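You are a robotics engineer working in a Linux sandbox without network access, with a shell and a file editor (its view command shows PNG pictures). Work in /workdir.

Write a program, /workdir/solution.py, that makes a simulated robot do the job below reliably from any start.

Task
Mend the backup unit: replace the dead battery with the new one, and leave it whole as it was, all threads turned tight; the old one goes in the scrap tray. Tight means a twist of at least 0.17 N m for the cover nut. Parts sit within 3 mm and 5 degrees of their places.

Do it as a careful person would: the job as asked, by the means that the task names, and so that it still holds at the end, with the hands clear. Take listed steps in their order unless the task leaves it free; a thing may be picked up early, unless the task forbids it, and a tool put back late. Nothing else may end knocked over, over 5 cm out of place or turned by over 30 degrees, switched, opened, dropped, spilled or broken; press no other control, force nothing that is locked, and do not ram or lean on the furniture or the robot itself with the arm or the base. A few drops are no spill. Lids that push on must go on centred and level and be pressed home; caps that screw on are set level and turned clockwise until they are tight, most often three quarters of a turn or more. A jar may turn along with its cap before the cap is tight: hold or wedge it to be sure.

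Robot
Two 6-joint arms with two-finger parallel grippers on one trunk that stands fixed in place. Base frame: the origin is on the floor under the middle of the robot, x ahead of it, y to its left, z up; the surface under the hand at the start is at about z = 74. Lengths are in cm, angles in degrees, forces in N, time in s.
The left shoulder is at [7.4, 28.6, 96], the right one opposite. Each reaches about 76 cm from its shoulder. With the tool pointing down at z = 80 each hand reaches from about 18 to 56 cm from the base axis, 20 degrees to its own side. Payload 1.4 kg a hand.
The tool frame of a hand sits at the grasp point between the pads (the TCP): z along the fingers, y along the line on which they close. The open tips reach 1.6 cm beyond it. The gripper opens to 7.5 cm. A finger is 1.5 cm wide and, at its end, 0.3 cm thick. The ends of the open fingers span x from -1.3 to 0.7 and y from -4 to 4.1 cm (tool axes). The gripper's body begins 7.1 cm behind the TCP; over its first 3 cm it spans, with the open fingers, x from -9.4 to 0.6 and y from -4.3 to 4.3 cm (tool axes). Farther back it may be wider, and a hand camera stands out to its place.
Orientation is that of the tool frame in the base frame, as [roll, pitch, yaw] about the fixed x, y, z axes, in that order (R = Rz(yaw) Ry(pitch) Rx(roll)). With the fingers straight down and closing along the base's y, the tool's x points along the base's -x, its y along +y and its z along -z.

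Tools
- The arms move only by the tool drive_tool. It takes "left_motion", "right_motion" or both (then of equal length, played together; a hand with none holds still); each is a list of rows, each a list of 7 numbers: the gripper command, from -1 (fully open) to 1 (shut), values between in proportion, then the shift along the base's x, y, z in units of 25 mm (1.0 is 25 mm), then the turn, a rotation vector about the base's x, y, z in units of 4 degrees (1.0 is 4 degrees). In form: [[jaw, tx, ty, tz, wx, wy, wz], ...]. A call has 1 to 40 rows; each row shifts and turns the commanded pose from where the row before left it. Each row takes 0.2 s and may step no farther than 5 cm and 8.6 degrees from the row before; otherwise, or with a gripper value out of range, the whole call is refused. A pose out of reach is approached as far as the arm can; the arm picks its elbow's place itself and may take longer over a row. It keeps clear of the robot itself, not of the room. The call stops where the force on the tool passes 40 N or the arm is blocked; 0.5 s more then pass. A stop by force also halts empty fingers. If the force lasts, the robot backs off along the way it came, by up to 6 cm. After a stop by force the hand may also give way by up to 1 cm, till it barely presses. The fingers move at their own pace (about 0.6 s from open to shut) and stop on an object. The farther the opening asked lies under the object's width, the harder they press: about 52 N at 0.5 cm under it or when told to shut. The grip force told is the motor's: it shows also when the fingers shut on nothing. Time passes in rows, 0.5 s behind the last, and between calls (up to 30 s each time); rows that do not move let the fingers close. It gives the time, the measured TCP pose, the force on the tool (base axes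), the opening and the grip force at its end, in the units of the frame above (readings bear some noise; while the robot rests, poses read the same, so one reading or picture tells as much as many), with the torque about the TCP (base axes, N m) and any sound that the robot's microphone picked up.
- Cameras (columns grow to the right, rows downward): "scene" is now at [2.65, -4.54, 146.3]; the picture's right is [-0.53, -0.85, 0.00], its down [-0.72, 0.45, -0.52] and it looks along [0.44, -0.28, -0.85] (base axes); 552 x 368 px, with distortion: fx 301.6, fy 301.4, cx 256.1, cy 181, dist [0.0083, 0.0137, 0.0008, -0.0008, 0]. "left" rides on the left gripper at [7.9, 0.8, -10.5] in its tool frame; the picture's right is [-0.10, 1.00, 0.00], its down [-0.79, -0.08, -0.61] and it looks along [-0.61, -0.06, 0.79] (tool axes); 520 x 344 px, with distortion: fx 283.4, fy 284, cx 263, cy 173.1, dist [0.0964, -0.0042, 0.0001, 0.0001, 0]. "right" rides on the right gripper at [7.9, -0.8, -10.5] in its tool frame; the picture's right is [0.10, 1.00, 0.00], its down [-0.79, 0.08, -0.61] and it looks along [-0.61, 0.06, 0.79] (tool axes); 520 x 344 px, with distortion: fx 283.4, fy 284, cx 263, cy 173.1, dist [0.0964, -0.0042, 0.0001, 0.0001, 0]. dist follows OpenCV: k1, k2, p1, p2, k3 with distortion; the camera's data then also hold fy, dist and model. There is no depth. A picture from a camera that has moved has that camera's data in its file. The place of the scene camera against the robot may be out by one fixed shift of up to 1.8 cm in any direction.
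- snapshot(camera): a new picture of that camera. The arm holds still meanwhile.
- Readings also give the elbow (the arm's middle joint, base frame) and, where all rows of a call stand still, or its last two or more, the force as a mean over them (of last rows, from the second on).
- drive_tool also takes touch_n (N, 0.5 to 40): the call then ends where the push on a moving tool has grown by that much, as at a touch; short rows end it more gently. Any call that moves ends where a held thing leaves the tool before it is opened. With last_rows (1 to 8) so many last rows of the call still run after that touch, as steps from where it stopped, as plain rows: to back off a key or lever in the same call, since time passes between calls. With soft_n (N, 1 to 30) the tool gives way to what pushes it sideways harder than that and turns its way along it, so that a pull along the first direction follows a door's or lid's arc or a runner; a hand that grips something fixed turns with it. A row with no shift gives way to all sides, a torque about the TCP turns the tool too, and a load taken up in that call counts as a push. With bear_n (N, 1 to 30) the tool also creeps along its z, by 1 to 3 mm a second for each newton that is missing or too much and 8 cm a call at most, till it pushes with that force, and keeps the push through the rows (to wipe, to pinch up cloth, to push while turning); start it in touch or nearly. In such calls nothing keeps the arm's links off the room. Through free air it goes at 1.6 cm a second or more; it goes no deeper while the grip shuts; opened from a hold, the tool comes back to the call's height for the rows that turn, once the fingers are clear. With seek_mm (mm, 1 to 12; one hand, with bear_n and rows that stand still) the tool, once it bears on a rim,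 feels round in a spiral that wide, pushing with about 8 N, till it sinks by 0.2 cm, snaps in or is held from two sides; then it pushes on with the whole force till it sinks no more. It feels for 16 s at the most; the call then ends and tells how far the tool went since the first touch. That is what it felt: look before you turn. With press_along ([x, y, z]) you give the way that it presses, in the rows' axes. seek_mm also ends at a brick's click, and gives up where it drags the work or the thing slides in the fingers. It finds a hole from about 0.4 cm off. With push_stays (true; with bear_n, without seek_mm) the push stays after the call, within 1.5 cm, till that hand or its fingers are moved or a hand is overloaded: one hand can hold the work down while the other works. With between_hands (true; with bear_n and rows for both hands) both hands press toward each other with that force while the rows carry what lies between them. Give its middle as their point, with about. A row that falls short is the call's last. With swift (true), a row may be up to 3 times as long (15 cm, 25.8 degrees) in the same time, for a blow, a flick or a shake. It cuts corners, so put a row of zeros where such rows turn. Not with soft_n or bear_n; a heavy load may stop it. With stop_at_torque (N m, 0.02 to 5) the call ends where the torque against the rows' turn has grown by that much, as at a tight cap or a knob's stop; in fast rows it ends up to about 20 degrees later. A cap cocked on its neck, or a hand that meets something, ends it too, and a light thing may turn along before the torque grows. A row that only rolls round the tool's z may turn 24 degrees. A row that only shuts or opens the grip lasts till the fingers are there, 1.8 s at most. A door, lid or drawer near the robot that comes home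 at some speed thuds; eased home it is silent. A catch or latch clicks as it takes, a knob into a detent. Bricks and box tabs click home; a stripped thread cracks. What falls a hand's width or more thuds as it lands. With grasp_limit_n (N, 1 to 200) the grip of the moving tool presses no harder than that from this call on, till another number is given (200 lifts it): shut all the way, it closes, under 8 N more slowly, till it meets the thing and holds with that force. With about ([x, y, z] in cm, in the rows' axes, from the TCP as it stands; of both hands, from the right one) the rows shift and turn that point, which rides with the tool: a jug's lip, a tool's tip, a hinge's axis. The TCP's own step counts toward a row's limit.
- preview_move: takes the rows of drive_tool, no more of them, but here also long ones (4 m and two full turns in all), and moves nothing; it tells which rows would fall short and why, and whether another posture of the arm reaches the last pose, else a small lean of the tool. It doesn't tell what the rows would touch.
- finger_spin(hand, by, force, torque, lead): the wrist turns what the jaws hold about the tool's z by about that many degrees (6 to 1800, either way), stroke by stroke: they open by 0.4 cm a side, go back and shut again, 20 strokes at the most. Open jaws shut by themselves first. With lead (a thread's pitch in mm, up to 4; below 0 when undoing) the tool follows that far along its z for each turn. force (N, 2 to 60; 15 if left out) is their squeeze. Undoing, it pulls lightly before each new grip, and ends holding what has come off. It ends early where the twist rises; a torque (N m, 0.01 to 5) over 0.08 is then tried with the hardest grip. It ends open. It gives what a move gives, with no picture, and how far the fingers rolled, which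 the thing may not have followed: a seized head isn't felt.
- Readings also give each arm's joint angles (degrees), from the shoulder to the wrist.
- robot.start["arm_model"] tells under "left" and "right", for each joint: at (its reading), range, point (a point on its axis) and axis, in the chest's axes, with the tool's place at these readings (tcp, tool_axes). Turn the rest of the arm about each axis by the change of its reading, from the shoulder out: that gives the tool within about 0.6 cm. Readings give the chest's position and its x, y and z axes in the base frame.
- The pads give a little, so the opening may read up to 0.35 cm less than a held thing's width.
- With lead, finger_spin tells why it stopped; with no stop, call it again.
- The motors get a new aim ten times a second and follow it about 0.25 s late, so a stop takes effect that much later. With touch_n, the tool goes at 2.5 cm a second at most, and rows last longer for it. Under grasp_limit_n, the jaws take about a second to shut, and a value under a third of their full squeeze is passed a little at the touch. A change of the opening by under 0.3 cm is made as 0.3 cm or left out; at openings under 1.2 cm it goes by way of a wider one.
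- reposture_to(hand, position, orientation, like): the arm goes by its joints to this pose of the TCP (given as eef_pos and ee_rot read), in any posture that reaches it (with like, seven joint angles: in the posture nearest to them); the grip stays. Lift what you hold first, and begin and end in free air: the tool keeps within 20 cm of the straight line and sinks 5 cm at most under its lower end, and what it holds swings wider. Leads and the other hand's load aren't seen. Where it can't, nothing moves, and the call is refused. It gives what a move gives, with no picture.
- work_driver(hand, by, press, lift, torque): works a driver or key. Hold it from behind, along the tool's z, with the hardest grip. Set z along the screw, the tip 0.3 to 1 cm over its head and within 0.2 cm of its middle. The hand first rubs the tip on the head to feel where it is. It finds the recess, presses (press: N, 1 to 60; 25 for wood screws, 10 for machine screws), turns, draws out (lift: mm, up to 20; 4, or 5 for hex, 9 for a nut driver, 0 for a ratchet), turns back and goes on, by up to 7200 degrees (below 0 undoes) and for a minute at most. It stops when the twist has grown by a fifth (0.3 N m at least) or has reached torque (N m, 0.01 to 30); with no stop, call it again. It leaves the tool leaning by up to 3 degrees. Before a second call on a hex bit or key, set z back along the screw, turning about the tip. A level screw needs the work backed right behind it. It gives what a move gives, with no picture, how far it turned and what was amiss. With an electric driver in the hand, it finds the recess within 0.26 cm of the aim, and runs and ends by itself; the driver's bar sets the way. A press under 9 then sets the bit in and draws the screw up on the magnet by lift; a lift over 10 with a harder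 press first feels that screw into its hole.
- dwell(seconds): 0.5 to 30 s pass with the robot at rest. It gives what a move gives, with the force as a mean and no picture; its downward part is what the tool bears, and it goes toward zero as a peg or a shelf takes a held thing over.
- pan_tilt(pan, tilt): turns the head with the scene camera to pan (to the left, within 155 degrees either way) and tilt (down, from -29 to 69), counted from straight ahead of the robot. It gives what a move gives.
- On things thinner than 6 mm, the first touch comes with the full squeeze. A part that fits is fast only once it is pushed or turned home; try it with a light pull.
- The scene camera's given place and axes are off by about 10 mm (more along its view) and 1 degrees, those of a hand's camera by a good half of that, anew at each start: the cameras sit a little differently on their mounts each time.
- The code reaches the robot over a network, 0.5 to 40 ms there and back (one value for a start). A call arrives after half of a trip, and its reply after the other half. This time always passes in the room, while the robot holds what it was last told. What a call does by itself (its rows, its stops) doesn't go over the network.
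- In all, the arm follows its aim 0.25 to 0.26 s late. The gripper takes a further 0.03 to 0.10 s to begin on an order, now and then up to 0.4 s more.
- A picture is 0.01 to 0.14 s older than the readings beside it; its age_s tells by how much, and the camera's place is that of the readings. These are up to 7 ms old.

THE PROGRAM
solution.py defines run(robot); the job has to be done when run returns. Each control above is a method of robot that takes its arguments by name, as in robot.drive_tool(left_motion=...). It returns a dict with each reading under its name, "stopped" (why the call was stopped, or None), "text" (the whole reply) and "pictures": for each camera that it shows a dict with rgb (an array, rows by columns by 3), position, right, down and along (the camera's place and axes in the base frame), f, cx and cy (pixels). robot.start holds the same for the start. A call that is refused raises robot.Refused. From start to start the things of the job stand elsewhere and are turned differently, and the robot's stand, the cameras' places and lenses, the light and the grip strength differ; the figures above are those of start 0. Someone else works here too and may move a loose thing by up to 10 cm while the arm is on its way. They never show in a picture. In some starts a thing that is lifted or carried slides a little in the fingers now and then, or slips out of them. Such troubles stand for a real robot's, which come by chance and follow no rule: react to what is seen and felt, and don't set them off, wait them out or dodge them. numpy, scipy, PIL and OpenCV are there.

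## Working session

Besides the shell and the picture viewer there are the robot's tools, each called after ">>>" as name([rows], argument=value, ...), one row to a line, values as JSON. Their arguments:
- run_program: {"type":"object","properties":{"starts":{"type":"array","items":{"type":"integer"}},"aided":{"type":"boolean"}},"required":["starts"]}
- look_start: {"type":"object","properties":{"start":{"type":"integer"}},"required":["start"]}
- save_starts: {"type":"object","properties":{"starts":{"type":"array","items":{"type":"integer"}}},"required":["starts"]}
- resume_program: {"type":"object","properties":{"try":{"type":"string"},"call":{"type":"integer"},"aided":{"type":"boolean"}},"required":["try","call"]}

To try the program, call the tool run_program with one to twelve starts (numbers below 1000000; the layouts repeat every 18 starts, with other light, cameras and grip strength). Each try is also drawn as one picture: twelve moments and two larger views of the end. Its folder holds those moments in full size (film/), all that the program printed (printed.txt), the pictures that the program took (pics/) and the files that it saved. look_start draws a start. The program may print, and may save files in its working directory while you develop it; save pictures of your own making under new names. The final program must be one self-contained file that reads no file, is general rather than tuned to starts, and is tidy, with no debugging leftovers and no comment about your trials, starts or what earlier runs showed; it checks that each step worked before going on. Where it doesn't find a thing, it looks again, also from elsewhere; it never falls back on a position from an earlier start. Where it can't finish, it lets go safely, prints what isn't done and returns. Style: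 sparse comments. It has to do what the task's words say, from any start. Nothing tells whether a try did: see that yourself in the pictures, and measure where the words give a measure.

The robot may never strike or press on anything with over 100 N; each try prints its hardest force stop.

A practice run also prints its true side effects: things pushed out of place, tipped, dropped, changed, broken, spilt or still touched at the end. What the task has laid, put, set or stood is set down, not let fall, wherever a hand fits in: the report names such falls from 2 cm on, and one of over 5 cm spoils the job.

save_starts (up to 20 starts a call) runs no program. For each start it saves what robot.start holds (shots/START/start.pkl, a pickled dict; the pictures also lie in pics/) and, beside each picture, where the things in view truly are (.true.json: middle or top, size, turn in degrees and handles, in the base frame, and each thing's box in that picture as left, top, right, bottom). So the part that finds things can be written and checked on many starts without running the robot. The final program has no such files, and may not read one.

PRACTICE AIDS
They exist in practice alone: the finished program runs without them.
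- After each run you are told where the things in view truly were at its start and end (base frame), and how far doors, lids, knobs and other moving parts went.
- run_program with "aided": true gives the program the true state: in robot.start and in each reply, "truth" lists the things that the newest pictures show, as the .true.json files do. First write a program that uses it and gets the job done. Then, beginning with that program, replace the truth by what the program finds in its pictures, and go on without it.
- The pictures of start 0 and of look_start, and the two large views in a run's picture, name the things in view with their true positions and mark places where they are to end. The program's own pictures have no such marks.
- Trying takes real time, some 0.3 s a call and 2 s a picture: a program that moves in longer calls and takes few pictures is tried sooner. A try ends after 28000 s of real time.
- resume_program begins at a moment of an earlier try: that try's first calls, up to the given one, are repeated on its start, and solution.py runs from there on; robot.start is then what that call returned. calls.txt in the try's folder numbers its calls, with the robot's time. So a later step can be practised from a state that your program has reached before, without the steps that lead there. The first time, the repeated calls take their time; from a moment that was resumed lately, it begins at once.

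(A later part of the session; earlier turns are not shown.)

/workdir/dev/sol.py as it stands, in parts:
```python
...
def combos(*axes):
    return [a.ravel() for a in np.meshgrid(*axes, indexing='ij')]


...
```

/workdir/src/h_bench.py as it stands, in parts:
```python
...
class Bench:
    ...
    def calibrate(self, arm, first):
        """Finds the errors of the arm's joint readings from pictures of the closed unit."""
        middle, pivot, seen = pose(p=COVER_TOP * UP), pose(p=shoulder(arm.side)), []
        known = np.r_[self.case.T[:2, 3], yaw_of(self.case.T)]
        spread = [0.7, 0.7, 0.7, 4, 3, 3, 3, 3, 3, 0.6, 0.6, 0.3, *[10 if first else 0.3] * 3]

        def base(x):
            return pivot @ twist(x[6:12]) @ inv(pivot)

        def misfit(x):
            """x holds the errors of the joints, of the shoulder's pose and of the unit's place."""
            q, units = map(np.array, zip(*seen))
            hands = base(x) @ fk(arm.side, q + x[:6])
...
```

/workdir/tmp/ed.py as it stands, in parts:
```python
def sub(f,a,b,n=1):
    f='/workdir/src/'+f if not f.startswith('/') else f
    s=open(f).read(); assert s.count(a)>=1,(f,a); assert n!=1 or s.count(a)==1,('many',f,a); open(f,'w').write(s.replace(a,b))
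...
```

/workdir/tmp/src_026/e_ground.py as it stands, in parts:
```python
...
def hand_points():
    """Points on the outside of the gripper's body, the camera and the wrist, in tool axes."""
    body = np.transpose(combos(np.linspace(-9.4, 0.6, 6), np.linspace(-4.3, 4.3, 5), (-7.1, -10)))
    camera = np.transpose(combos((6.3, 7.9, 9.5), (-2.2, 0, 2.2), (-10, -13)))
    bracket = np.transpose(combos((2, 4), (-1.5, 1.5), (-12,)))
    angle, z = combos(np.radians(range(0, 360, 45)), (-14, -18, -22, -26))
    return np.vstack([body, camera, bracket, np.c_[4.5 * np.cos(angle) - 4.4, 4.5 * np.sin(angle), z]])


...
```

```bash
cd /workdir && cat dev/hooks.py dev/lay.py tmp/off.py tmp/mv.py tmp/ed.py; ls src tmp dev runs | head -150
```

```text
import pickle, os, time, glob, numpy as np, cv2
np.set_printoptions(precision=2, suppress=True, linewidth=200)
DEV=dict(n=0, calls=0, clock=0, truth=[], f=None, t0=time.process_time())
def log(*a):
    if DEV['f'] is None: DEV['f']=open('log.txt','a')
    print('%d %.0f'%(DEV['calls'],DEV['clock']), *[('%.2f'%x if isinstance(x,(float,np.floating)) else x) for x in a], file=DEV['f'], flush=True)
def keep(name, obj):
    with open(name+'.pkl','ab') as f: pickle.dump(obj,f)
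def note_call(r):
    DEV['calls']+=1; DEV['clock']=r.get('clock',DEV['clock']); DEV['truth']=r.get('truth',DEV['truth'])
def keep_view(v, cam, r, **k):
    v.n=DEV['n']; v.cam=cam
    pickle.dump(dict(cam=cam,pic=v.picture,camera=v.camera,hidden=np.packbits(v.hidden),truth=DEV['truth'],r={a:b for a,b in r.items() if a not in('pictures','truth','text','arm_model')},**k),open('snap%03d.pkl'%DEV['n'],'wb'))
    log('snap',DEV['n'],cam); DEV['n']+=1
def keep_marks(v):
    if hasattr(v,'n') and hasattr(v,'marks'): pickle.dump(v.marks,open('marks%03d.pkl'%v.n,'wb'))
NAMES={'backup unit':'backup unit case','left nut':'cover nut','right nut':'cover nut','cover':'backup unit cover'}
def error(name,T,shape):
    best=None
    for t in DEV['truth'] or []:
        if t['name']==NAMES.get(name,name):
            P=shape.blocks().reshape(-1,3); c=(P.min(0)+P.max(0))/2
            if name=='backup unit': c[2]=4.95
            if 'top' in t: c[2]=.4
            d=np.r_[T[:3,:3]@c+T[:3,3]-t.get('centre',t.get('top')),(np.degrees(np.arctan2(T[1,0],T[0,0]))-t['yaw']+180)%360-180]
            if best is None or np.abs(d[:3]).sum()<np.abs(best[:3]).sum(): best=d
    return best
def show_route(route):
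    return ' ; '.join('%s x%.1f yaw%.0f lean%.0f ->(%.0f,%.0f,%.0f) c%.1f'%(l.arm.name[0],l.grip.T[0,3],np.degrees(np.arctan2(-l.grip.T[0,1],l.grip.T[1,1])),l.grip.lean,*l.target[:2,3],np.degrees(np.arctan2(l.target[1,0],l.target[0,0])),l.cost) for l in route) or 'NONE'
def state(job):
    s={k:v for k,v in job.__dict__.items() if isinstance(v,(np.ndarray,float,int))}
    s['_arms']=[{k:v for k,v in a.__dict__.items() if k not in('link','load','hold')} for a in job.arms]
    s['_things']=[{k:getattr(t,k) for k in('T','inside','claims')} for t in job.things]
    return s
def checkpoint(job,i,name):
    log('=== STEP',i,name,'cpu %.0f'%(time.process_time()-DEV['t0']))
    r=job.link.readings
    pickle.dump((i,r['clock'],r['left_eef_pos'],r['right_eef_pos'],state(job),DEV['calls']),open('ck_%02d.pkl'%i,'wb'))
def load_state(job,s):
    s=dict(s)
    for a,d in zip(job.arms,s.pop('_arms')): a.__dict__.update(d)
    for t,d in zip(job.things,s.pop('_things')): t.__dict__.update(d)
    job.__dict__.update(s)
def restore(job,g):
    r=job.link.readings
    if r['clock']<1: return 0
    for f in sorted(glob.glob('/workdir/runs/*/ck_*.pkl'),reverse=True):
        i,c,l,rr,s,n=pickle.load(open(f,'rb'))
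        if abs(c-r['clock'])<.15 and np.abs(np.r_[l,rr]-np.r_[r['left_eef_pos'],r['right_eef_pos']]).max()<.1:
            load_state(job,s); DEV['calls']=n; log('restored',f); return i
    raise RuntimeError('no checkpoint')
def keep_track(view,job,kind,thing,T,spread,others,frame,match):
    keep_marks(view)
    names={id(t.shape):t.name for t in job.things}
    keep('tracks',dict(n=view.n,kind=kind,thing=thing.name,inside=[t.name for t in job.things if t.inside],T=T,spread=spread,others=[(names[id(s)],U) for s,U in others],frame=frame,out=match.T,fit=match.fit))
from base import *
LAY={0:((49.4,-6.7,-157),(31.5,-49.3,148),(14.4,-50.8,-140)),1:((49.9,37.2,-91),(58.3,1.0,-102),(50.8,-18.9,-72)),2:((50.8,20.7,-62),(56.7,1.4,-100),(41.3,-10.6,-83)),
3:((52.1,17.9,-73),(70.9,-13.6,-85),(50.9,-23.6,-93)),4:((41.5,34.4,-62),(56.4,.7,-168),(40.5,-16.5,-88)),5:((49.9,29.5,-61),(70.7,-4.6,-3),(53.2,-22.2,-122)),
6:((55.4,23.2,-117),(71.9,-11.1,-25),(52.9,-24.1,-107)),7:((49.1,10.2,-73),(73.8,11.2,-47),(70.2,-6.9,-34)),8:((53,13.8,-66),(59.2,-5.5,-91),(44.8,-17.2,-86)),
9:((47.5,28.3,-134),(66.1,-9.1,-129),(60.4,-26.3,-84)),10:((53.8,20.4,-148),(59.6,.3,-72),(42.3,-15.9,-84)),11:((42.2,29.3,-112),(54.7,-5,151),(47.3,-23.1,-67)),
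12:((48,23.2,-36),(59.6,-4.9,-94),(50.7,-20.4,-96)),13:((50.9,18.8,-74),(68.5,.2,-119),(60,-21.7,-92)),14:((55.3,17.8,-112),(73,-1.5,-92),(63.1,-17.1,-88)),
15:((46.5,18.6,-97),(69.4,9.7,-44),(66.8,-13,-50)),16:((48.7,30.8,-122),(63.7,-7.1,-77),(47.1,-17.4,-99)),17:((52.5,19.7,-72),(71.9,-8.2,147),(53.6,-26.1,-88))}
def P(x,z=74): return pose(Rz(x[2]),[x[0],x[1],z])
from mv import *
from lay import LAY
import sol
sol.log=lambda *a:None
class A(Arm):
    def __init__(s,n):
        s.name=n; s.side=1 if n=='left' else -1; s.offset=np.zeros(6); s.play=np.zeros(6); s.base=np.eye(4); s.load=None; s.raw=HOME
def view(st):
    if st in (0,1,3,6,7,9,13,16): return snap(f'20:{st}:3')
    if st in (4,12): return snap(f'26:{st}:1')
    v=View(pickle.load(open(f'/workdir/runs/006_start{st}/snap005.pkl','rb'))['pic'])
    v.hide([np.array([[x,s*y,z] for x in (14,34) for y in (38,47) for z in (101,125)],float) for s in (1,-1)]); return v
def job(st):
    j=Job.__new__(Job); j.arms=[A('left'),A('right')]
    j.case,j.tray=Thing('backup unit',CASE),Thing('scrap tray',TRAY)
    j.nuts=[make_nut(f'{side} nut',stud) for side,stud in zip(('left','right'),STUDS)]
    j.cover,j.bar,j.bridge=make_cover(),make_bar(),make_bridge(); j.dead,j.new=make_battery('dead battery',DEAD),make_battery('new battery',NEW)
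    for p in (*j.nuts,j.cover,j.bar,j.bridge,j.dead): p.inside=True
    j.things=[j.case,j.tray,*j.nuts,j.cover,j.bar,j.bridge,j.dead,j.new]
    U,N,Tr=(standing(*p) for p in LAY[st]); j.note(j.case,U); j.new.T=N; j.tray.T=Tr
    f=f'/workdir/tmp/ground{st}.pkl'
    if not os.path.exists(f):
        v=view(st); T,s=v.search(CLOSED,U[:3,3],5); v.camera[:3,3]-=T[:3,3]-U[:3,3]
        pickle.dump(bare_ground(v,j.placed()),open(f,'wb'))
    j.bare,j.clutter=pickle.load(open(f,'rb')); return j
def fetch(j,out):
    for k in range(8):
        r=j.plan(j.new,j.case) or j.plan(j.new,j.case,(*j.nuts,j.cover,j.bar,j.bridge))
        if r: out.append(show_route(r)); return True
        b=j.new; terrain=j.terrain(b); ways=list(itertools.product(j.arms,PINCHES))
        costs=[terrain.effort(a,b.T[None]@g.T,g.opening,HOVER)[0]+g.cost for a,g in ways]
        if min(costs)<np.inf:
            a,g=ways[np.argmin(costs)]; a.raw=a.ik(b.T@g.T); s=plan_slide(j.arms,a,terrain,b)
            out.append(f'pinch {a.name} {g.askew} {g.lean} c{min(costs):.1f} {a.raw.round()} slide {s and gap(a.T,s[0]).round()[[0,1,5]]}')
            if not s: return False
            b.T=s[1]
        else:
            try: a,s,e,b.T=plan_push(j.arms,j.terrain(),terrain,b)
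            except Trouble as t: out.append(str(t)); return False
            out.append(f'push {a.name} {s[:2,3].round()} {(e-s)[:2,3].round(1)} -> {b.T[:2,3].round(1)} {yaw_of(b.T):.0f}')
    return False
if __name__=='__main__':
    for st in map(int,sys.argv[1:]):
        j=job(st); out=[]; t=time.time(); ok=fetch(j,out); print('==',st,ok,'t%.0f'%(time.time()-t)); [print('   ',o) for o in out]
import sys,glob; sys.path.insert(0,'/workdir/dev')
from sol import *
def many(f):
    o=[]; f=open(f,'rb')
    while True:
        try: o.append(pickle.load(f))
        except EOFError: return o
def snap(a):
    r,s,i=map(int,a.split(':')); e=pickle.load(open(f'/workdir/runs/{r:03d}_start{s}/snap{i:03d}.pkl','rb'))
    v=View(e['pic']); v.camera=e['camera']; v.hidden=np.unpackbits(e['hidden'])[:v.hidden.size].reshape(v.hidden.shape)>0; v.e=e
    m=f'/workdir/runs/{r:03d}_start{s}/marks{i:03d}.pkl'
    if os.path.exists(m): v.marks=pickle.load(open(m,'rb'))
    return v
def image(v,sc=1,flip=True,label='',gam=.7):
    im=(255*(v.picture['rgb'][:,:,::-1]/255.)**gam).astype('u1'); im=cv2.resize(im,None,fx=sc,fy=sc,interpolation=cv2.INTER_CUBIC)
    for uv,g in getattr(v,'marks',[]):
        for p,k in zip(uv,g): cv2.circle(im,tuple(np.round((p+.5)*sc-.5).astype(int)),1 if sc>1.4 else 0,(0,255,0) if k else (0,0,255),-1)
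    if flip and v.e['cam']!='scene': im=im[::-1,::-1]
    im=np.ascontiguousarray(cv2.resize(im,(int(520*sc),int(344*sc)))); cv2.putText(im,label,(5,16),0,.5,(0,255,255),1); return im
def sheet(ims,cols):
    while len(ims)%cols: ims.append(ims[0]*0)
    cv2.imwrite('/workdir/tmp/a.png',np.vstack([np.hstack(ims[i:i+cols]) for i in range(0,len(ims),cols)]))
if __name__=='__main__':
    sheet([image(snap(a),float(sys.argv[2]),label=a) for a in sys.argv[3:]],int(sys.argv[1]))
def sub(f,a,b,n=1):
    f='/workdir/src/'+f if not f.startswith('/') else f
    s=open(f).read(); assert s.count(a)>=1,(f,a); assert n!=1 or s.count(a)==1,('many',f,a); open(f,'w').write(s.replace(a,b))
def cut(f,a,b,new):
    """replace from the start of a up to (not including) b"""
    f='/workdir/src/'+f
    s=open(f).read(); assert s.count(a)==1,(f,a,s.count(a)); i=s.index(a); j=s.index(b,i+len(a)) if b else len(s); open(f,'w').write(s[:i]+new+s[j:])
dev:
__pycache__
arm.py
ba.py
base.py
ex.py
fing.py
hooks.py
lay.py
models.py
sol.py
trk.py
x_cam.py

runs:
002_start1
003_start0
004_start4
005_start4
006_start0
006_start1
006_start10
006_start11
006_start14
006_start15
006_start17
006_start2
006_start3
006_start5
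006_start7
006_start8
007_start1
007_start3
008_start1
008_start3
009_start4
010_start4
011_start4
012_start4
013_start4
014_start4
015_start4
016_start4
017_start4
018_start4
019_start12
019_start4
019_start8
020_start0
020_start1
020_start13
020_start16
020_start3
020_start6
020_start7
020_start9
021_start3
022_start3
024_start10
024_start12
024_start4
024_start8
025_start8
026_start1
026_start10
026_start12
026_start4
027_start3

src:
a_geometry.py
c_vision.py
d_parts.py
e_ground.py
f_arm.py
g_plan.py
h_bench.py
i_job.py

tmp:
a.png
b.png
c.py
c1.pkl
c1.py
c2.py
c3.py
e1.py
e2.py
e3.py
e4.py
e4a.txt
e5.py
e6.py
e7.py
ed.py
g.py
g2.py
ground0.pkl
ground1.pkl
ground10.pkl
ground11.pkl
ground12.pkl
ground13.pkl
ground14.pkl
ground15.pkl
ground16.pkl
ground17.pkl
ground2.pkl
ground3.pkl
ground4.pkl
ground5.pkl
ground6.pkl
ground7.pkl
ground8.pkl
ground9.pkl
k.py
m0.png
m1.png
mm.py
mm2.py
mont.py
mp.py
ms.py
mv.py
off.py
p1.py
p2.py
p3.py
p4.py
p5.py
p6.py
pl.py
r1.py
r2.py
r3.py
r4.py
r5.py
r6.py
src_026
t1.py
t2.py
t3.py
t4.py
t5.py
t6.py
t7.py
t8.py
t9.py
top.py
```

```bash
cd /workdir/tmp && python - <<'E'
from ed import *
sub('e_ground.py',"camera = np.transpose(combos((6.3, 7.9, 9.5), (-2.2, 0, 2.2), (-10, -13)))","camera = [(x, y, z) for x, z in ((6.3, -10), (7.9, -10), (9.7, -11.2), (10.3, -12.6)) for y in (-2.2, 0, 2.2)]")
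sub('h_bench.py',"*[10 if first else 0.3] * 3]","*[10 if first else 0.02] * 3]")
E
cd .. && python build.py && cd tmp && timeout 500 python off.py 14 3 12 0
```

```text
1939 lines
== 14 False t1
    the new battery is out of reach
== 3 True t1
    push right [ 71. -21.] [ 0.4 10. ] -> [69.4 -6.7] -61
    pinch left 34 58 c6.5 [30. 80. 37.  5. 92.  1.] slide [-12.  -4.  30.]
    l x1.5 yaw-0 lean48 ->(50,17,-73) c5.6
== 12 True t4
    r x1.5 yaw180 lean48 ->(40,-1,-105) c11.8 ; l x0.0 yaw-0 lean10 ->(47,21,-36) c11.8
== 0 True t0
    r x0.0 yaw180 lean20 ->(49,-5,-157) c2.0
```

>>> run_program(starts=[22,19,28,30], aided=true)

```text
start 22: the program ran to its end; ended at 980 s after 548 calls; force stops 0; side effects: none; picture: runs/028_start22/film.png
truly, at the start (base frame, cm): backup unit case middle [41.5, 34.4, 78.9], turned -62.0 degrees; new battery middle [56.4, 0.7, 76.8], turned -168.0 degrees; backup unit cover middle [41.5, 34.4, 81.5], turned -62.0 degrees; cover nut middle [35.4, 39.4, 83.6], turned -62.0 degrees; cover nut middle [42.0, 26.6, 83.6], turned -62.0 degrees; scrap tray top [40.5, -16.5, 74.4], turned -88.0 degrees; scrap tray middle [40.5, -16.5, 75.7], turned -88.0 degrees; folded orange t-shirt middle [50.7, -47.7, 76.9], turned -89.0 degrees; folded orange t-shirt middle [52.5, -48.4, 74.9], turned -91.0 degrees; screen cloth middle [53.2, 70.2, 74.3], its own corners [[43.7, 59.5, 74.3], [63.4, 60.6, 74.3], [62.3, 80.4, 74.3], [42.6, 79.3, 74.3]], 100% lying open
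truly, at the end (base frame, cm): backup unit case middle [41.4, 34.4, 78.9], turned -62.0 degrees; backup unit cover middle [41.3, 34.3, 81.5], turned -62.0 degrees; cover nut middle [35.3, 39.3, 83.6], turned -5.0 degrees; cover nut middle [42.0, 26.6, 83.6], turned -12.0 degrees; dead battery middle [39.9, -16.6, 77.2], turned -28.0 degrees; folded orange t-shirt middle [50.7, -47.7, 76.9], turned -89.0 degrees; folded orange t-shirt middle [52.5, -48.4, 74.9], turned -91.0 degrees
The battery is replaced and the unit is closed.

start 19: the program ran to its end; ended at 1006 s after 552 calls; force stops 0; side effects: none; picture: runs/028_start19/film.png
truly, at the start (base frame, cm): backup unit case middle [49.9, 37.2, 78.9], turned -91.0 degrees; new battery middle [58.3, 1.0, 76.8], turned -102.0 degrees; backup unit cover middle [49.9, 37.2, 81.5], turned -91.0 degrees; cover nut middle [47.0, 44.4, 83.6], turned -91.0 degrees; cover nut middle [46.7, 30.0, 83.6], turned -91.0 degrees; scrap tray top [50.8, -18.9, 74.4], turned -72.0 degrees; scrap tray middle [50.8, -18.9, 75.7], turned -72.0 degrees; folded orange t-shirt middle [50.7, -47.7, 76.9], turned -89.0 degrees; folded orange t-shirt middle [52.5, -48.4, 74.9], turned -91.0 degrees; screen cloth middle [53.2, 70.2, 74.3], its own corners [[43.7, 59.5, 74.3], [63.4, 60.6, 74.3], [62.3, 80.4, 74.3], [42.6, 79.3, 74.3]], 100% lying open
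truly, at the end (base frame, cm): backup unit case middle [50.0, 37.2, 78.9], turned -91.0 degrees; backup unit cover middle [49.8, 37.2, 81.5], turned -91.0 degrees; cover nut middle [47.0, 44.4, 83.6], turned -41.0 degrees; cover nut middle [46.7, 30.0, 83.6], turned -27.0 degrees; dead battery middle [50.3, -19.2, 77.2], turned -161.0 degrees; scrap tray top [50.8, -19.0, 74.4], turned -71.0 degrees; folded orange t-shirt middle [50.7, -47.7, 76.9], turned -89.0 degrees; folded orange t-shirt middle [52.5, -48.4, 74.9], turned -91.0 degrees
The battery is replaced and the unit is closed.

start 28: the program ran to its end; ended at 1111 s after 622 calls; force stops 0; side effects: none; picture: runs/028_start28/film.png
truly, at the start (base frame, cm): backup unit case middle [53.8, 20.4, 78.9], turned -148.0 degrees; new battery middle [59.6, 0.3, 76.8], turned -72.0 degrees; backup unit cover middle [53.8, 20.4, 81.5], turned -148.0 degrees; cover nut middle [58.3, 26.8, 83.6], turned -148.0 degrees; cover nut middle [46.1, 19.2, 83.6], turned -148.0 degrees; scrap tray middle [42.3, -15.9, 75.7], turned -84.0 degrees
truly, at the end (base frame, cm): backup unit case middle [53.8, 20.4, 78.9], turned -147.0 degrees; backup unit cover middle [53.7, 20.2, 81.5], turned -147.0 degrees; cover nut middle [58.2, 26.9, 83.6], turned -165.0 degrees; cover nut middle [46.0, 19.1, 83.6], turned -84.0 degrees; dead battery middle [42.3, -16.0, 77.2], turned 166.0 degrees; folded orange t-shirt middle [50.7, -42.7, 76.9], turned -89.0 degrees; folded orange t-shirt middle [52.5, -43.4, 74.9], turned -91.0 degrees
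The battery is replaced and the unit is closed.

start 30: the program ran to its end; ended at 594 s after 321 calls; force stops 0; side effects: none; picture: runs/028_start30/film.png
truly, at the start (base frame, cm): backup unit case middle [48.0, 23.2, 78.9], turned -36.0 degrees; new battery middle [59.6, -4.9, 76.8], turned -94.0 degrees; backup unit cover middle [48.0, 23.2, 81.5], turned -36.0 degrees; cover nut middle [40.3, 25.0, 83.6], turned -36.0 degrees; cover nut middle [52.0, 16.5, 83.6], turned -36.0 degrees; scrap tray top [50.7, -20.4, 74.4], turned -96.0 degrees; scrap tray middle [50.7, -20.4, 75.7], turned -96.0 degrees
truly, at the end (base frame, cm): backup unit case middle [48.0, 23.2, 78.9], turned -36.0 degrees; new battery middle [41.6, 4.6, 76.8], turned -61.0 degrees; clamp bar middle [33.6, 35.9, 75.2], turned 90.0 degrees; backup unit cover middle [48.7, 46.6, 77.5], turned 1.0 degrees; contact bridge middle [60.1, 5.6, 75.0], turned -105.0 degrees; cover nut middle [35.1, 17.1, 74.8], turned 107.0 degrees; cover nut middle [60.4, 30.3, 74.8], turned -57.0 degrees; dead battery middle [44.3, -18.0, 77.2], turned -45.0 degrees; folded orange t-shirt middle [50.7, -47.7, 76.9], turned -89.0 degrees; folded orange t-shirt middle [52.5, -48.4, 74.9], turned -91.0 degrees
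Stopped: the dead battery is not found. Not done: put the dead battery in the scrap tray; fit the new battery; fit the contact bridge; fit the clamp bar; fit the cover; tighten the left nut; tighten the right nut; clear the hands.
```

```bash
cd /workdir && grep -v -E " (snap|travel|undo|back|do) " runs/028_start22/log.txt | cut -c1-190 | head -220
```

```text
0 0 === STEP 0 find the things cpu 0
4 2 mount 0.94 [-0.01  0.44  0.73  0.05  0.76 -0.02]
8 6 mount 0.99 [-0.02  0.3   0.79  0.06  0.77  0.  ]
11 8 mount 0.92 [-0.23  0.83  1.    0.14 -0.45 -0.15]
15 13 mount 0.99 [-0.1   0.7   0.98  0.09 -0.29 -0.26]
17 14 spot backup unit 0.79 (array([41.54, 33.46, 73.82]), np.float64(-63.0)) err [ 0.01 -0.89 -0.13 -0.76]
17 14 spot new battery 0.74 (array([56.63, -0.42, 73.95]), np.float64(-168.0)) err [ 0.22 -1.09 -0.05  0.15]
17 14 spot scrap tray 0.70 (array([ 40.61, -17.73,  74.38]), np.float64(-89.0)) err [ 0.12 -1.23  0.38 -1.13]
19 23 calibration view 0.93 [-0.08  1.37 -0.04  1.22  0.24  0.79]
19 23 offset [-0.01 -0.01 -0.   -0.1  -1.17  0.1  -0.08  0.34  0.04 -0.05 -0.01  0.   -0.    0.99  0.71] rms [0.   0.   0.07 0.03 0.04 0.  ] err [ 0.01  0.1   0.05 -0.05]
21 26 calibration view 0.90 [ 0.01 -0.15  0.09 -0.69 -0.11 -0.01]
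21 26 offset [-0.01 -0.05  0.04  0.04 -1.41 -0.69 -0.    0.33 -0.04  0.11 -0.14  0.    0.04  0.9  -0.04] rms [0.18 0.05 0.02 0.31 0.09 0.22] err [ 0.05  0.02  0.05 -0.79]
23 30 calibration view 0.92 [-0.21 -0.19 -0.16 -0.53  0.31 -0.09]
23 30 offset [-0.01  0.16  0.12  0.19 -1.21 -0.47  0.13  0.23 -0.07  0.12 -0.53  0.    0.06  0.88  0.15] rms [0.04 0.39 0.18 0.3  0.42 0.41] err [ 0.07 -0.    0.05 -0.61]
25 37 calibration view 0.89 [-0.01  0.14 -0.04  0.34 -0.04 -0.13]
25 37 offset [-0.01  0.32  0.18  0.15 -1.24 -0.37  0.09  0.27 -0.03  0.12 -0.66  0.   -0.01  0.92  0.19] rms [0.14 0.3  0.19 0.31 0.34 0.38] err [-0.    0.04  0.05 -0.57]
27 40 calibration view 0.93 [-0.13 -0.18  0.07 -0.04  0.24 -0.02]
27 40 offset [-0.01  0.39  0.29 -0.1  -1.24 -0.42  0.03  0.29  0.03  0.1  -0.64  0.   -0.06  0.91  0.15] rms [0.4  0.53 0.11 0.39 0.35 0.34] err [-0.05  0.02  0.05 -0.61]
29 47 calibration view 0.96 [-0.01 -0.06 -0.04 -0.05  0.28 -0.  ]
29 47 offset [-0.01  0.34  0.26 -0.05 -1.24 -0.46  0.03  0.3  -0.02  0.09 -0.67  0.   -0.04  0.91  0.12] rms [0.41 0.5  0.17 0.53 0.38 0.3 ] err [-0.03  0.02  0.05 -0.64]
31 54 calibration view 0.90 [ 0.05  0.03  0.02 -0.12 -0.08  0.03]
31 54 offset [-0.01  0.39  0.21 -0.02 -1.26 -0.44  0.03  0.3  -0.03  0.14 -0.68  0.   -0.03  0.92  0.14] rms [0.4  0.48 0.17 0.49 0.41 0.28] err [-0.02  0.03  0.05 -0.62]
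34 67 calibration view 0.91 [-0.75  0.03  0.77  1.53  2.51  0.28]
34 67 offset [ 0.05  0.01  0.01  0.39  2.31 -1.8  -0.55  0.69 -0.01 -0.09 -0.09  0.01 -0.   -0.   -0.  ] rms [0.38 0.24 0.45 0.09 0.02 0.02] err [-0.02  0.03  0.05 -0.62]
36 69 calibration view 0.91 [-0.26 -0.06 -0.14 -0.2   0.16  0.15]
36 69 offset [ 0.12  0.28 -0.06 -0.25  2.3  -1.52 -0.54  0.49  0.3  -0.31 -0.07  0.02 -0.   -0.   -0.  ] rms [0.48 0.63 0.71 0.28 0.23 0.25] err [-0.02  0.03  0.05 -0.62]
38 71 calibration view 0.92 [-0.13 -0.01 -0.03 -0.02  0.06  0.13]
38 71 offset [ 0.1   0.27 -0.06 -0.25  2.32 -1.52 -0.54  0.52  0.31 -0.3  -0.06  0.02 -0.   -0.   -0.  ] rms [0.45 0.61 0.62 0.24 0.19 0.3 ] err [-0.02  0.03  0.05 -0.62]
38 71 head error [ 0.03 -0.92  0.  ]
40 75 see scrap tray 0.40 fit 0.76 225 like 0.72 [-0.43 -0.02 -0.09 -0.27  0.28  0.87] err [-0.33 -0.33 -0.04 -0.27]
43 83 see new battery 0.40 fit 0.87 423 like 0.82 [-0.04 -0.12  0.1  -0.15 -0.12  0.18] err [ 0.16 -0.31  0.1   0.34]
43 83 === STEP 1 bring the new battery within reach cpu 13
43 83 route new battery r x0.0 yaw180 lean40 ->(40,10,-105) c8.3 ; l x0.0 yaw-0 lean10 ->(40,33,-63) c8.3
47 99 see new battery 0.40 fit 0.92 203 like 0.81 [-0.06 -0.08 -0.05 -0.21  0.   -0.56] err [ 0.1  -0.39 -0.05 -0.22]
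51 103 reach new battery [-0.01  0.04  0.11 -0.11 -0.6  -0.09]
53 107 lift new battery [ 0.26  0.19  0.88  0.63 -1.   -0.03] [-0.2 -1.3 -8.6]
54 107 gauge new battery fit 0.57 134 in tool [-0.08 -0.   -0.14  0.49 -0.64 -0.11] width 4.29
56 110 gauge new battery fit 0.69 130 in tool [ 0.03 -0.01 -0.11  0.28  0.48  0.2 ] width 4.29
58 113 put new battery 0.20 [-0.4  -0.32  0.06 -0.82  0.78 -0.12] [-0.2  0.2  6.7]
62 117 see new battery 0.40 fit 0.85 204 like 0.82 [ 0.03  0.14 -0.03 -0.2   0.17  0.18] err [-0.22  0.07 -0.03  0.07]
62 117 route new battery l x0.0 yaw-0 lean10 ->(40,33,-63) c1.8
62 117 route dead battery l x0.0 yaw-0 lean30 ->(39,-17,-28) c4.2
62 117 route cover l x0.0 yaw-0 lean32 ->(62,44,30) c4.6
62 117 === STEP 2 take off the left nut cpu 19
62 117 stroke left 15 -30 185 80
66 130 see backup unit 0.40 fit 0.94 507 like 0.68 [-0.16  0.02 -0.01  0.    0.25 -0.01] err [-0.16  0.05  0.04 -0.63]
68 133 reach left nut [ 0.02  0.02  0.08  0.39  0.05 -0.01]
116 239 pull [-0.   -0.01  0.09  0.29  0.1  -0.26] [  0.5   0.5 -10.3]
122 251 pull [ 0.2   0.07  1.06  0.51 -0.22 -0.21] [ 0.3  0.3 -3.2]
123 253 lift left nut [ 0.03  0.12  0.18 -0.04  0.    0.02] [-0.8 -0.3 -2.5]
124 253 gauge left nut fit 0.94 42 in tool [-0.   -0.01 -0.15 -0.02  0.19  0.01] width 2.21
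124 253 route left nut l x0.0 yaw0 lean15 ->(52,18,0) c2.3
126 260 gauge left nut fit 0.92 42 in tool [ 0.02  0.   -0.03 -0.01  0.2   0.01] width 2.21
128 264 put left nut 0.20 [-0.21 -0.01  0.11  0.16  0.74 -0.23] [ 2.2 -1.   7.2]
132 267 see left nut 0.40 fit 0.94 76 like 0.93 [ 0.12 -0.04  0.13  0.01  0.01  0.01] err [  0.08  -0.25   0.13 -16.24]
132 267 === STEP 3 take off the right nut cpu 21
132 267 stroke left 15 -50 165 55
135 273 see backup unit 0.40 fit 0.82 178 like 0.69 [-0.04 -0.03  0.04  0.14  0.23  0.05] err [-0.18  0.01  0.09 -0.57]
136 275 reach right nut [-0.1  -0.01  0.02  0.    0.24 -0.19]
184 381 pull [-0.08  0.09  0.1   0.29  0.09 -0.1 ] [  1.    0.8 -10.5]
190 393 pull [ 0.16 -0.16  1.19 -0.06 -0.59 -0.08] [ 0.1  0.  -2. ]
191 395 lift right nut [ 0.08  0.03  0.3   0.11 -0.33  0.35] [ 0.4 -0.6 -2.5]
192 395 gauge right nut fit 0.94 44 in tool [ 0.03 -0.01 -0.09 -0.02  0.16  0.01] width 2.27
192 395 route right nut l x0.0 yaw0 lean15 ->(39,53,30) c2.4
194 400 gauge right nut fit 0.93 44 in tool [ 0.02  0.   -0.03 -0.03 -0.02  0.02] width 2.27
196 404 put right nut 0.20 [-0.53 -0.29  0.13 -0.51  0.83  0.22] [-3.3 -1.5  7.1]
200 407 see right nut 0.40 fit 0.93 76 like 0.88 [0.04 0.07 0.12 0.   0.04 0.02] err [  0.18   0.26   0.11 -38.78]
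200 407 === STEP 4 take off the cover cpu 22
200 407 route cover l x0.0 yaw-0 lean32 ->(62,44,30) c4.6
203 414 see backup unit 0.40 fit 0.95 336 like 0.80 [ 0.17  0.07 -0.01 -0.01  0.12 -0.09] err [0.11 0.08 0.04 0.34]
205 417 reach cover [-0.06 -0.11 -0.   -0.05 -0.16  0.04]
207 421 lift cover [ 0.02  0.13  0.03  0.12  0.43 -0.  ] [ 0.2  0.1 -3. ]
208 421 gauge cover fit 0.98 336 in tool [-0.21 -0.01 -0.11  0.01 -0.    0.05] width 1.54
210 425 gauge cover fit 0.97 336 in tool [ 0.    0.   -0.    0.02  0.01 -0.02] width 1.54
212 428 put cover 0.20 [ 0.07 -0.04  0.21  0.1  -0.41 -0.2 ] [-4.7  0.8  4.6]
216 432 see cover 0.40 fit 0.98 351 like 0.75 [ 0.06  0.05  0.25  0.1  -0.51 -0.01] err [ 0.25  0.12  0.23 -0.22]
216 432 === STEP 5 take off the clamp bar cpu 23
216 432 route clamp bar l x0.0 yaw-0 lean8 ->(52,24,30) c4.5
219 438 see backup unit 0.40 fit 0.71 726 like 0.72 [-0.07 -0.04 -0.03  0.08 -0.05 -0.03] err [0.04 0.04 0.02 0.31]
220 440 reach clamp bar [ 0.02 -0.05 -0.06  0.02 -0.1   0.03]
222 443 lift clamp bar [ 0.12 -0.03  0.1  -0.   -0.2  -0.13] [-0.7 -0.1 -2.8]
223 443 gauge clamp bar fit 0.85 66 in tool [ 0.06 -0.02 -0.01 -0.12 -0.51  0.02] width 1.28
225 448 gauge clamp bar fit 0.95 69 in tool [-0.08  0.02  0.01 -0.09  0.4   0.02] width 1.28
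227 451 put clamp bar 0.20 [ 0.21 -0.01  0.08  0.04 -0.05  0.05] [-8.4  0.2  3.9]
231 455 see clamp bar 0.40 fit 0.97 110 like 0.86 [ 0.21  0.02  0.03  0.08  0.03 -0.01] err [ 0.12 -0.09  0.02  0.03]
231 455 === STEP 6 take off the contact bridge cpu 23
231 455 route contact bridge l x0.0 yaw90 lean8 ->(58,6,-135) c3.6
234 459 see backup unit 0.40 fit 0.74 685 like 0.67 [ 0.03  0.02  0.01  0.17 -0.17 -0.03] err [0.05 0.04 0.06 0.28]
235 461 reach contact bridge [ 0.01 -0.04 -0.08  0.11 -0.23 -0.45]
237 464 lift contact bridge [ 0.02 -0.02  0.22  0.15 -0.34 -0.36] [-0.9  0.7 -2.4]
238 464 gauge contact bridge fit 0.88 156 in tool [-0.04  0.   -0.11  0.   -0.45  0.65] width 3.49
240 468 gauge contact bridge fit 0.86 157 in tool [-0.02 -0.    0.04 -0.04  0.62 -0.06] width 3.49
242 471 put contact bridge 0.20 [ 0.01  0.04  0.21 -0.08  0.09  0.23] [-2.1  1.3  6.9]
246 476 see contact bridge 0.40 fit 0.94 127 like 0.65 [ 0.08  0.07  0.37 -0.21 -0.13  0.27] err [ 0.01 -0.23  0.25 -0.49]
246 476 === STEP 7 put the dead battery in the scrap tray cpu 24
246 476 route dead battery l x0.0 yaw-0 lean30 ->(39,-17,-28) c4.2
249 480 see backup unit 0.40 fit 0.73 697 like 0.71 [ 0.06  0.01  0.04  0.12 -0.03 -0.04] err [0.11 0.04 0.09 0.24]
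253 485 reach dead battery [ 0.04 -0.04  0.17  0.11 -0.02 -0.02]
255 489 lift dead battery [ 0.1   0.06  0.35  0.24 -0.6   0.12] [ 0.5 -0.7 -8.3]
256 489 gauge dead battery fit 0.62 161 in tool [-0.19  0.   -0.02  0.06  0.02 -0.12] width 4.29
258 493 gauge dead battery fit 0.68 160 in tool [ 0.07  0.01 -0.07 -0.01  0.23  0.42] width 4.29
258 493 see scrap tray 0.40 fit 0.56 148 like 0.86 [ 0.38  0.03  0.58 -0.8   0.01  0.38] err [ 0.04 -0.3   0.58  0.1 ]
258 493 see scrap tray 1.50 fit 0.58 148 like 0.86 [ 0.38  0.03  0.58 -0.88 -0.04  0.36] err [ 0.04 -0.3   0.58  0.09]
260 498 put dead battery 0.20 [ 0.08 -0.1   0.52 -0.38  0.01 -0.02] [ 1.3 -3.   6.1]
264 502 see dead battery 0.40 fit 0.86 200 like 0.67 [ 0.16 -0.16  0.42 -0.51 -0.15 -0.08] err [-0.12 -0.51  0.42 -0.02]
264 502 === STEP 8 fit the new battery cpu 26
264 502 route new battery l x0.0 yaw-0 lean10 ->(40,33,-63) c1.7
267 507 see new battery 0.40 fit 0.87 227 like 0.65 [-0.01 -0.29  0.04  0.03  0.11 -0.02] err [-0.23 -0.23  0.04  0.05]
272 512 reach new battery [ 0.01  0.02 -0.06 -0.13 -0.   -0.08]
274 516 lift new battery [ 0.14 -0.01  0.36 -0.27 -0.6  -0.13] [-0.5 -1.2 -9.8]
275 516 gauge new battery fit 0.67 193 in tool [ 0.04 -0.01  0.06  0.36 -0.46 -0.04] width 4.29
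277 519 gauge new battery fit 0.69 196 in tool [ 0.04  0.01  0.04 -0.1  -2.46  0.06] width 4.29
277 519 see backup unit 0.40 fit 0.79 387 like 0.75 [-0.02 -0.01  0.07 -0.07  0.15 -0.07] err [0.1  0.03 0.12 0.17]
279 521 gauge new battery fit 0.62 196 in tool [ 0.   -0.   -0.01  0.    0.01 -0.02] width 4.29
279 521 see backup unit 0.40 fit 0.70 439 like 0.74 [-0.02  0.07  0.1   0.06 -0.02  0.13] err [0.08 0.1  0.15 0.3 ]
280 522 nudged [-0.01 -0.06  2.5  -0.11 -0.02  0.07]
281 523 nudged [-0.02 -0.05  2.49 -0.01 -0.    0.02]
282 524 nudged [-0.02 -0.09  2.49 -0.01  0.    0.01]
283 525 nudged [-0.03 -0.08  2.49  0.01  0.01  0.01]
283 525 above new battery 0 (0, 0) [-0.03 -0.08  2.49  0.01  0.01  0.01]
284 526 landed [-0.09 -0.08  1.58  0.01  0.19 -0.  ] [ 0.3  0.  -2.6]
286 529 press new battery 3 [-0.01  0.04 -0.05  0.01  0.18 -0.  ] [ 5.   0.2 -1.3]
287 530 press new battery 6 [-0.04  0.04 -0.1   0.01  0.14 -0.  ] [4.7 0.1 1.3]
291 534 see backup unit 0.40 fit 0.68 707 like 0.73 [-0.03 -0.02 -0.03  0.16 -0.39 -0.03] err [0.01 0.06 0.02 0.26]
291 534 seat new battery 0.56 [-0.11 -0.07  0.04 -0.37  0.68  0.03]
291 534 === STEP 9 fit the contact bridge cpu 28
291 534 route contact bridge l x0.0 yaw90 lean8 ->(44,36,-63) c1.4
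294 539 see contact bridge 0.40 fit 0.94 136 like 0.62 [-0.01 -0.02  0.34 -0.17 -0.1   0.12] err [-0.01 -0.25  0.22 -0.37]
299 544 reach contact bridge [ 0.09  0.03  0.25 -0.2  -0.56  0.12]
301 548 lift contact bridge [ 0.05  0.07  0.27  0.05 -0.29  0.17] [-0.1 -0.5 -2.8]
302 548 gauge contact bridge fit 0.81 158 in tool [-0.22  0.   -0.1   0.03 -0.2  -0.04] width 3.49
304 552 gauge contact bridge fit 0.90 156 in tool [ 0.01  0.01 -0.06  0.14 -1.66  0.11] width 3.49
304 552 see backup unit 0.40 fit 0.73 481 like 0.71 [ 0.11  0.06  0.01  0.16 -0.5  -0.23] err [0.07 0.11 0.06 0.04]
306 554 gauge contact bridge fit 0.89 156 in tool [ 0.01 -0.   -0.03  0.13 -0.09  0.02] width 3.49
306 554 see backup unit 0.40 fit 0.73 470 like 0.69 [ 0.01 -0.01  0.03  0.07 -0.44 -0.03] err [0.03 0.09 0.08 0.01]
307 555 nudged [-0.17 -0.14  1.02 -0.1   0.72  0.  ]
308 555 nudged [ 0.   -0.09  1.09 -0.01  0.29 -0.15]
309 556 nudged [ 0.06 -0.08  1.3   0.04 -0.04 -0.16]
310 557 nudged [ 0.06 -0.07  1.3   0.04 -0.04 -0.15]
310 557 above contact bridge 0 (0, 0) [ 0.06 -0.07  1.3   0.04 -0.04 -0.15]
311 559 landed [ 0.02 -0.07  0.27  0.07 -0.25 -0.14] [-0.3  0.   1.7]
313 561 press contact bridge 3 [ 0.1   0.02  0.17  0.02 -0.16  0.22] [-8.3  0.3  3.2]
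314 562 press contact bridge 6 [ 0.05  0.04  0.09  0.05 -0.14 -0.12] [-1.2  0.   8.3]
315 563 press contact bridge 11 [ 0.04  0.03  0.04  0.06 -0.16 -0.13] [ 1.1  1.3 15.5]
319 567 see backup unit 0.40 fit 0.68 684 like 0.72 [ 0.06 -0.03  0.06 -0.14  0.35  0.25] err [0.11 0.08 0.1  0.26]
319 567 seat contact bridge 0.84 [ 0.04  0.03  0.14  1.29 -0.28 -0.54]
319 567 === STEP 10 fit the clamp bar cpu 30
319 567 route clamp bar l x0.0 yaw-0 lean16 ->(39,33,-63) c1.9
322 571 see clamp bar 0.40 fit 0.80 130 like 0.85 [-0.02  0.    0.04  0.16 -0.04 -0.07] err [ 0.1  -0.09  0.03 -0.04]
323 573 reach clamp bar [-0.05  0.06 -0.03 -0.02 -0.18  0.15]
325 576 lift clamp bar [ 0.01  0.16  0.    0.14  0.03 -0.18] [ 0.4 -0.8 -3.2]
326 576 gauge clamp bar fit 0.93 73 in tool [ 0.07  0.   -0.19 -0.01 -0.63 -0.15] width 1.31
328 581 gauge clamp bar fit 0.94 71 in tool [-0.04 -0.01 -0.1  -0.08  0.68  0.1 ] width 1.31
328 581 see backup unit 0.40 fit 0.74 475 like 0.76 [-0.04 -0.04  0.07  0.21  0.05 -0.  ] err [0.08 0.02 0.12 0.26]
330 582 gauge clamp bar fit 0.94 71 in tool [ 0.03  0.   -0.05 -0.12  0.1   0.05] width 1.31
330 582 see backup unit 0.40 fit 0.76 463 like 0.75 [-0.02  0.    0.1   0.15  0.25  0.03] err [0.08 0.   0.15 0.28]
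331 583 nudged [ 0.13  0.05  4.55  0.2  -0.66 -0.06]
332 584 nudged [ 0.13  0.05  4.55  0.2  -0.66 -0.06]
333 585 nudged [ 0.12  0.05  4.54  0.2  -0.65 -0.06]
334 586 nudged [ 0.12  0.05  4.54  0.2  -0.65 -0.06]
334 586 above clamp bar 0 (0, 0) [ 0.12  0.05  4.54  0.2  -0.65 -0.06]
335 587 landed [-0.16  0.02  3.36  0.12  0.03 -0.06] [0.3 1.  2.7]
337 591 press clamp bar 3 [ 0.   -0.02 -0.02  0.05 -0.05 -0.06] [-5.7 -0.6  3.4]
338 592 press clamp bar 6 [ 0.01  0.01 -0.04 -0.    0.02  0.02] [-2.6 -0.6  5.5]
342 596 see backup unit 0.40 fit 0.59 704 like 0.72 [-0.03  0.08  0.04  0.17  0.17 -0.13] err [0.07 0.07 0.09 0.15]
342 596 see backup unit 1.50 fit 0.58 706 like 0.72 [-0.03  0.08  0.04  0.18  0.18 -0.13] err [0.07 0.07 0.09 0.15]
342 596 seat clamp bar 0.89 [-0.05 -0.06  0.1   1.69  0.26  0.13]
342 596 === STEP 11 fit the cover cpu 32
342 596 route cover l x0.0 yaw-0 lean32 ->(41,34,-63) c2.7
344 598 see backup unit 0.40 fit 0.77 441 like 0.77 [ 0.05 -0.01  0.13  0.53 -0.1   0.25] err [0.12 0.01 0.18 0.39]
347 604 see cover 0.40 fit 0.98 351 like 0.78 [-0.04 -0.01  0.24  0.13 -0.44 -0.01] err [ 0.22  0.1   0.22 -0.24]
348 606 reach cover [-0.07  0.02 -0.    0.07 -0.29 -0.13]
350 609 lift cover [-0.08  0.11 -0.    0.05  0.09  0.33] [ 0.5  0.  -4.4]
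351 609 gauge cover fit 0.96 335 in tool [-0.03 -0.01 -0.2   0.05 -0.02  0.04] width 1.54
353 613 gauge cover fit 0.99 335 in tool [ 0.   -0.    0.   -0.01  0.    0.01] width 1.54
355 615 gauge cover fit 0.98 335 in tool [ 0.   -0.   -0.   -0.02  0.   -0.03] width 1.54
356 616 nudged [-0.2  -0.07  1.84 -0.32  0.58 -0.13]
357 617 nudged [ 0.12  0.08  1.84 -0.17 -0.02  0.04]
358 618 nudged [-0.09 -0.01  1.8  -0.4   0.46  0.32]
359 618 nudged [-0.23 -0.03  1.78 -0.36  0.56 -0.17]
359 618 above cover 0 (0, 0) [-0.23 -0.03  1.78 -0.36  0.56 -0.17]
360 620 landed [-0.16  0.01  0.88  0.    0.31  0.11] [ 0.3  0.3 -0.1]
362 623 press cover 3 [ 0.03 -0.11  0.03  0.    0.07 -0.22] [ 0.5 -1.1 -0.4]
363 624 press cover 6 [ 0.01 -0.1   0.    0.    0.08 -0.22] [ 0.1 -0.3  1. ]
367 627 see backup unit 0.40 fit 0.94 348 like 0.73 [-0.09 -0.07  0.   -0.01  0.05 -0.22] err [ 0.03 -0.06  0.05  0.17]
367 627 seat cover 0.94 [ 0.01  0.   -0.01  0.02 -0.06 -0.  ]
367 627 === STEP 12 tighten the left nut cpu 34
367 627 stroke left 15 -30 185 80
370 633 see left nut 0.40 fit 0.94 76 like 0.93 [-0.08  0.09  0.08 -0.02  0.06 -0.03] err [  0.    -0.16   0.08 -16.27]
372 636 reach left nut [ 0.02  0.05 -0.03 -0.04  0.    0.23]
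374 639 lift left nut [ 0.07  0.02  0.06  0.06 -0.12  0.14] [-0.3  0.1 -3.4]
375 639 gauge left nut fit 0.93 41 in tool [-0.07 -0.   -0.06 -0.    0.58  0.  ] width 2.18
377 642 gauge left nut fit 0.90 41 in tool [ 0.01  0.   -0.02 -0.02  0.22  0.01] width 2.18
377 642 see backup unit 0.40 fit 0.88 463 like 0.84 [-0.02  0.06 -0.    0.16  0.05  0.08] err [ 0.01 -0.01  0.05  0.24]
379 644 gauge left nut fit 0.91 41 in tool [ 0.    0.   -0.    0.    0.04 -0.  ] width 2.18
379 644 see backup unit 0.40 fit 0.84 479 like 0.83 [-0.01  0.06  0.02  0.22  0.03 -0.08] err [0.01 0.02 0.08 0.17]
380 645 nudged [-0.05 -0.06  1.7  -0.2   0.19  0.12]
381 645 nudged [-0.1  -0.12  1.64 -0.23  0.27  0.06]
382 646 nudged [-0.06 -0.06  1.55  0.21  0.22 -0.12]
383 647 nudged [ 0.03 -0.03  1.54  0.26  0.05 -0.12]
383 647 above left nut 0 (0, 0) [ 0.03 -0.03  1.54  0.26  0.05 -0.12]
384 649 landed [-0.26 -0.16  1.11  0.01  0.43 -0.17] [-1.3 -1.5  8.2]
385 652 rubbed [ 0.03 -0.06  0.5   0.06 -0.08  0.  ] [ 5.   2.3 -1.6]
437 777 STOPPED stopped in row 15 (left hand): the torque grew by the amount asked; the commanded pose is now the measured one
446 787 see backup unit 0.40 fit 0.75 566 like 0.79 [-0.   -0.01  0.    0.26 -0.05  0.21] err [ 0.   -0.01  0.05 -0.63]
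446 787 seat left nut 0.93 [-0.08  0.07  0.05 -0.2   0.25  0.05]
446 787 === STEP 13 tighten the right nut cpu 36
446 787 stroke left 15 -50 165 55
449 791 see right nut 0.40 fit 0.93 76 like 0.88 [-0.02 -0.03  0.12  0.02  0.01  0.02] err [  0.16   0.23   0.12 -38.76]
453 795 reach right nut [ 0.1   0.11  0.01 -0.1  -0.22 -0.02]
455 798 lift right nut [ 0.05  0.01  0.07  0.06 -0.02  0.01] [ 0.5 -0.7 -3.3]
456 798 gauge right nut fit 0.94 43 in tool [-0.11 -0.   -0.07 -0.01  0.1   0.01] width 2.27
458 802 gauge right nut fit 0.90 42 in tool [-0.01  0.    0.    0.01  0.28 -0.01] width 2.24
458 802 see backup unit 0.40 fit 0.94 317 like 0.92 [ 0.04 -0.02  0.02  0.1  -0.14  0.12] err [ 0.03 -0.05  0.07 -0.52]
460 804 gauge right nut fit 0.89 42 in tool [ 0.01 -0.   -0.01 -0.01  0.    0.01] width 2.24
460 804 see backup unit 0.40 fit 0.91 314 like 0.89 [-0.08 -0.04  0.02 -0.05  0.02 -0.03] err [-0.05 -0.08  0.07 -0.56]
461 805 nudged [-0.06  0.09  1.62  0.2   0.28  0.04]
462 805 nudged [-0.06  0.07  1.62  0.19  0.28  0.08]
463 806 nudged [-0.06  0.06  1.62  0.19  0.29  0.07]
464 807 nudged [-0.06  0.06  1.62  0.19  0.29  0.07]
```

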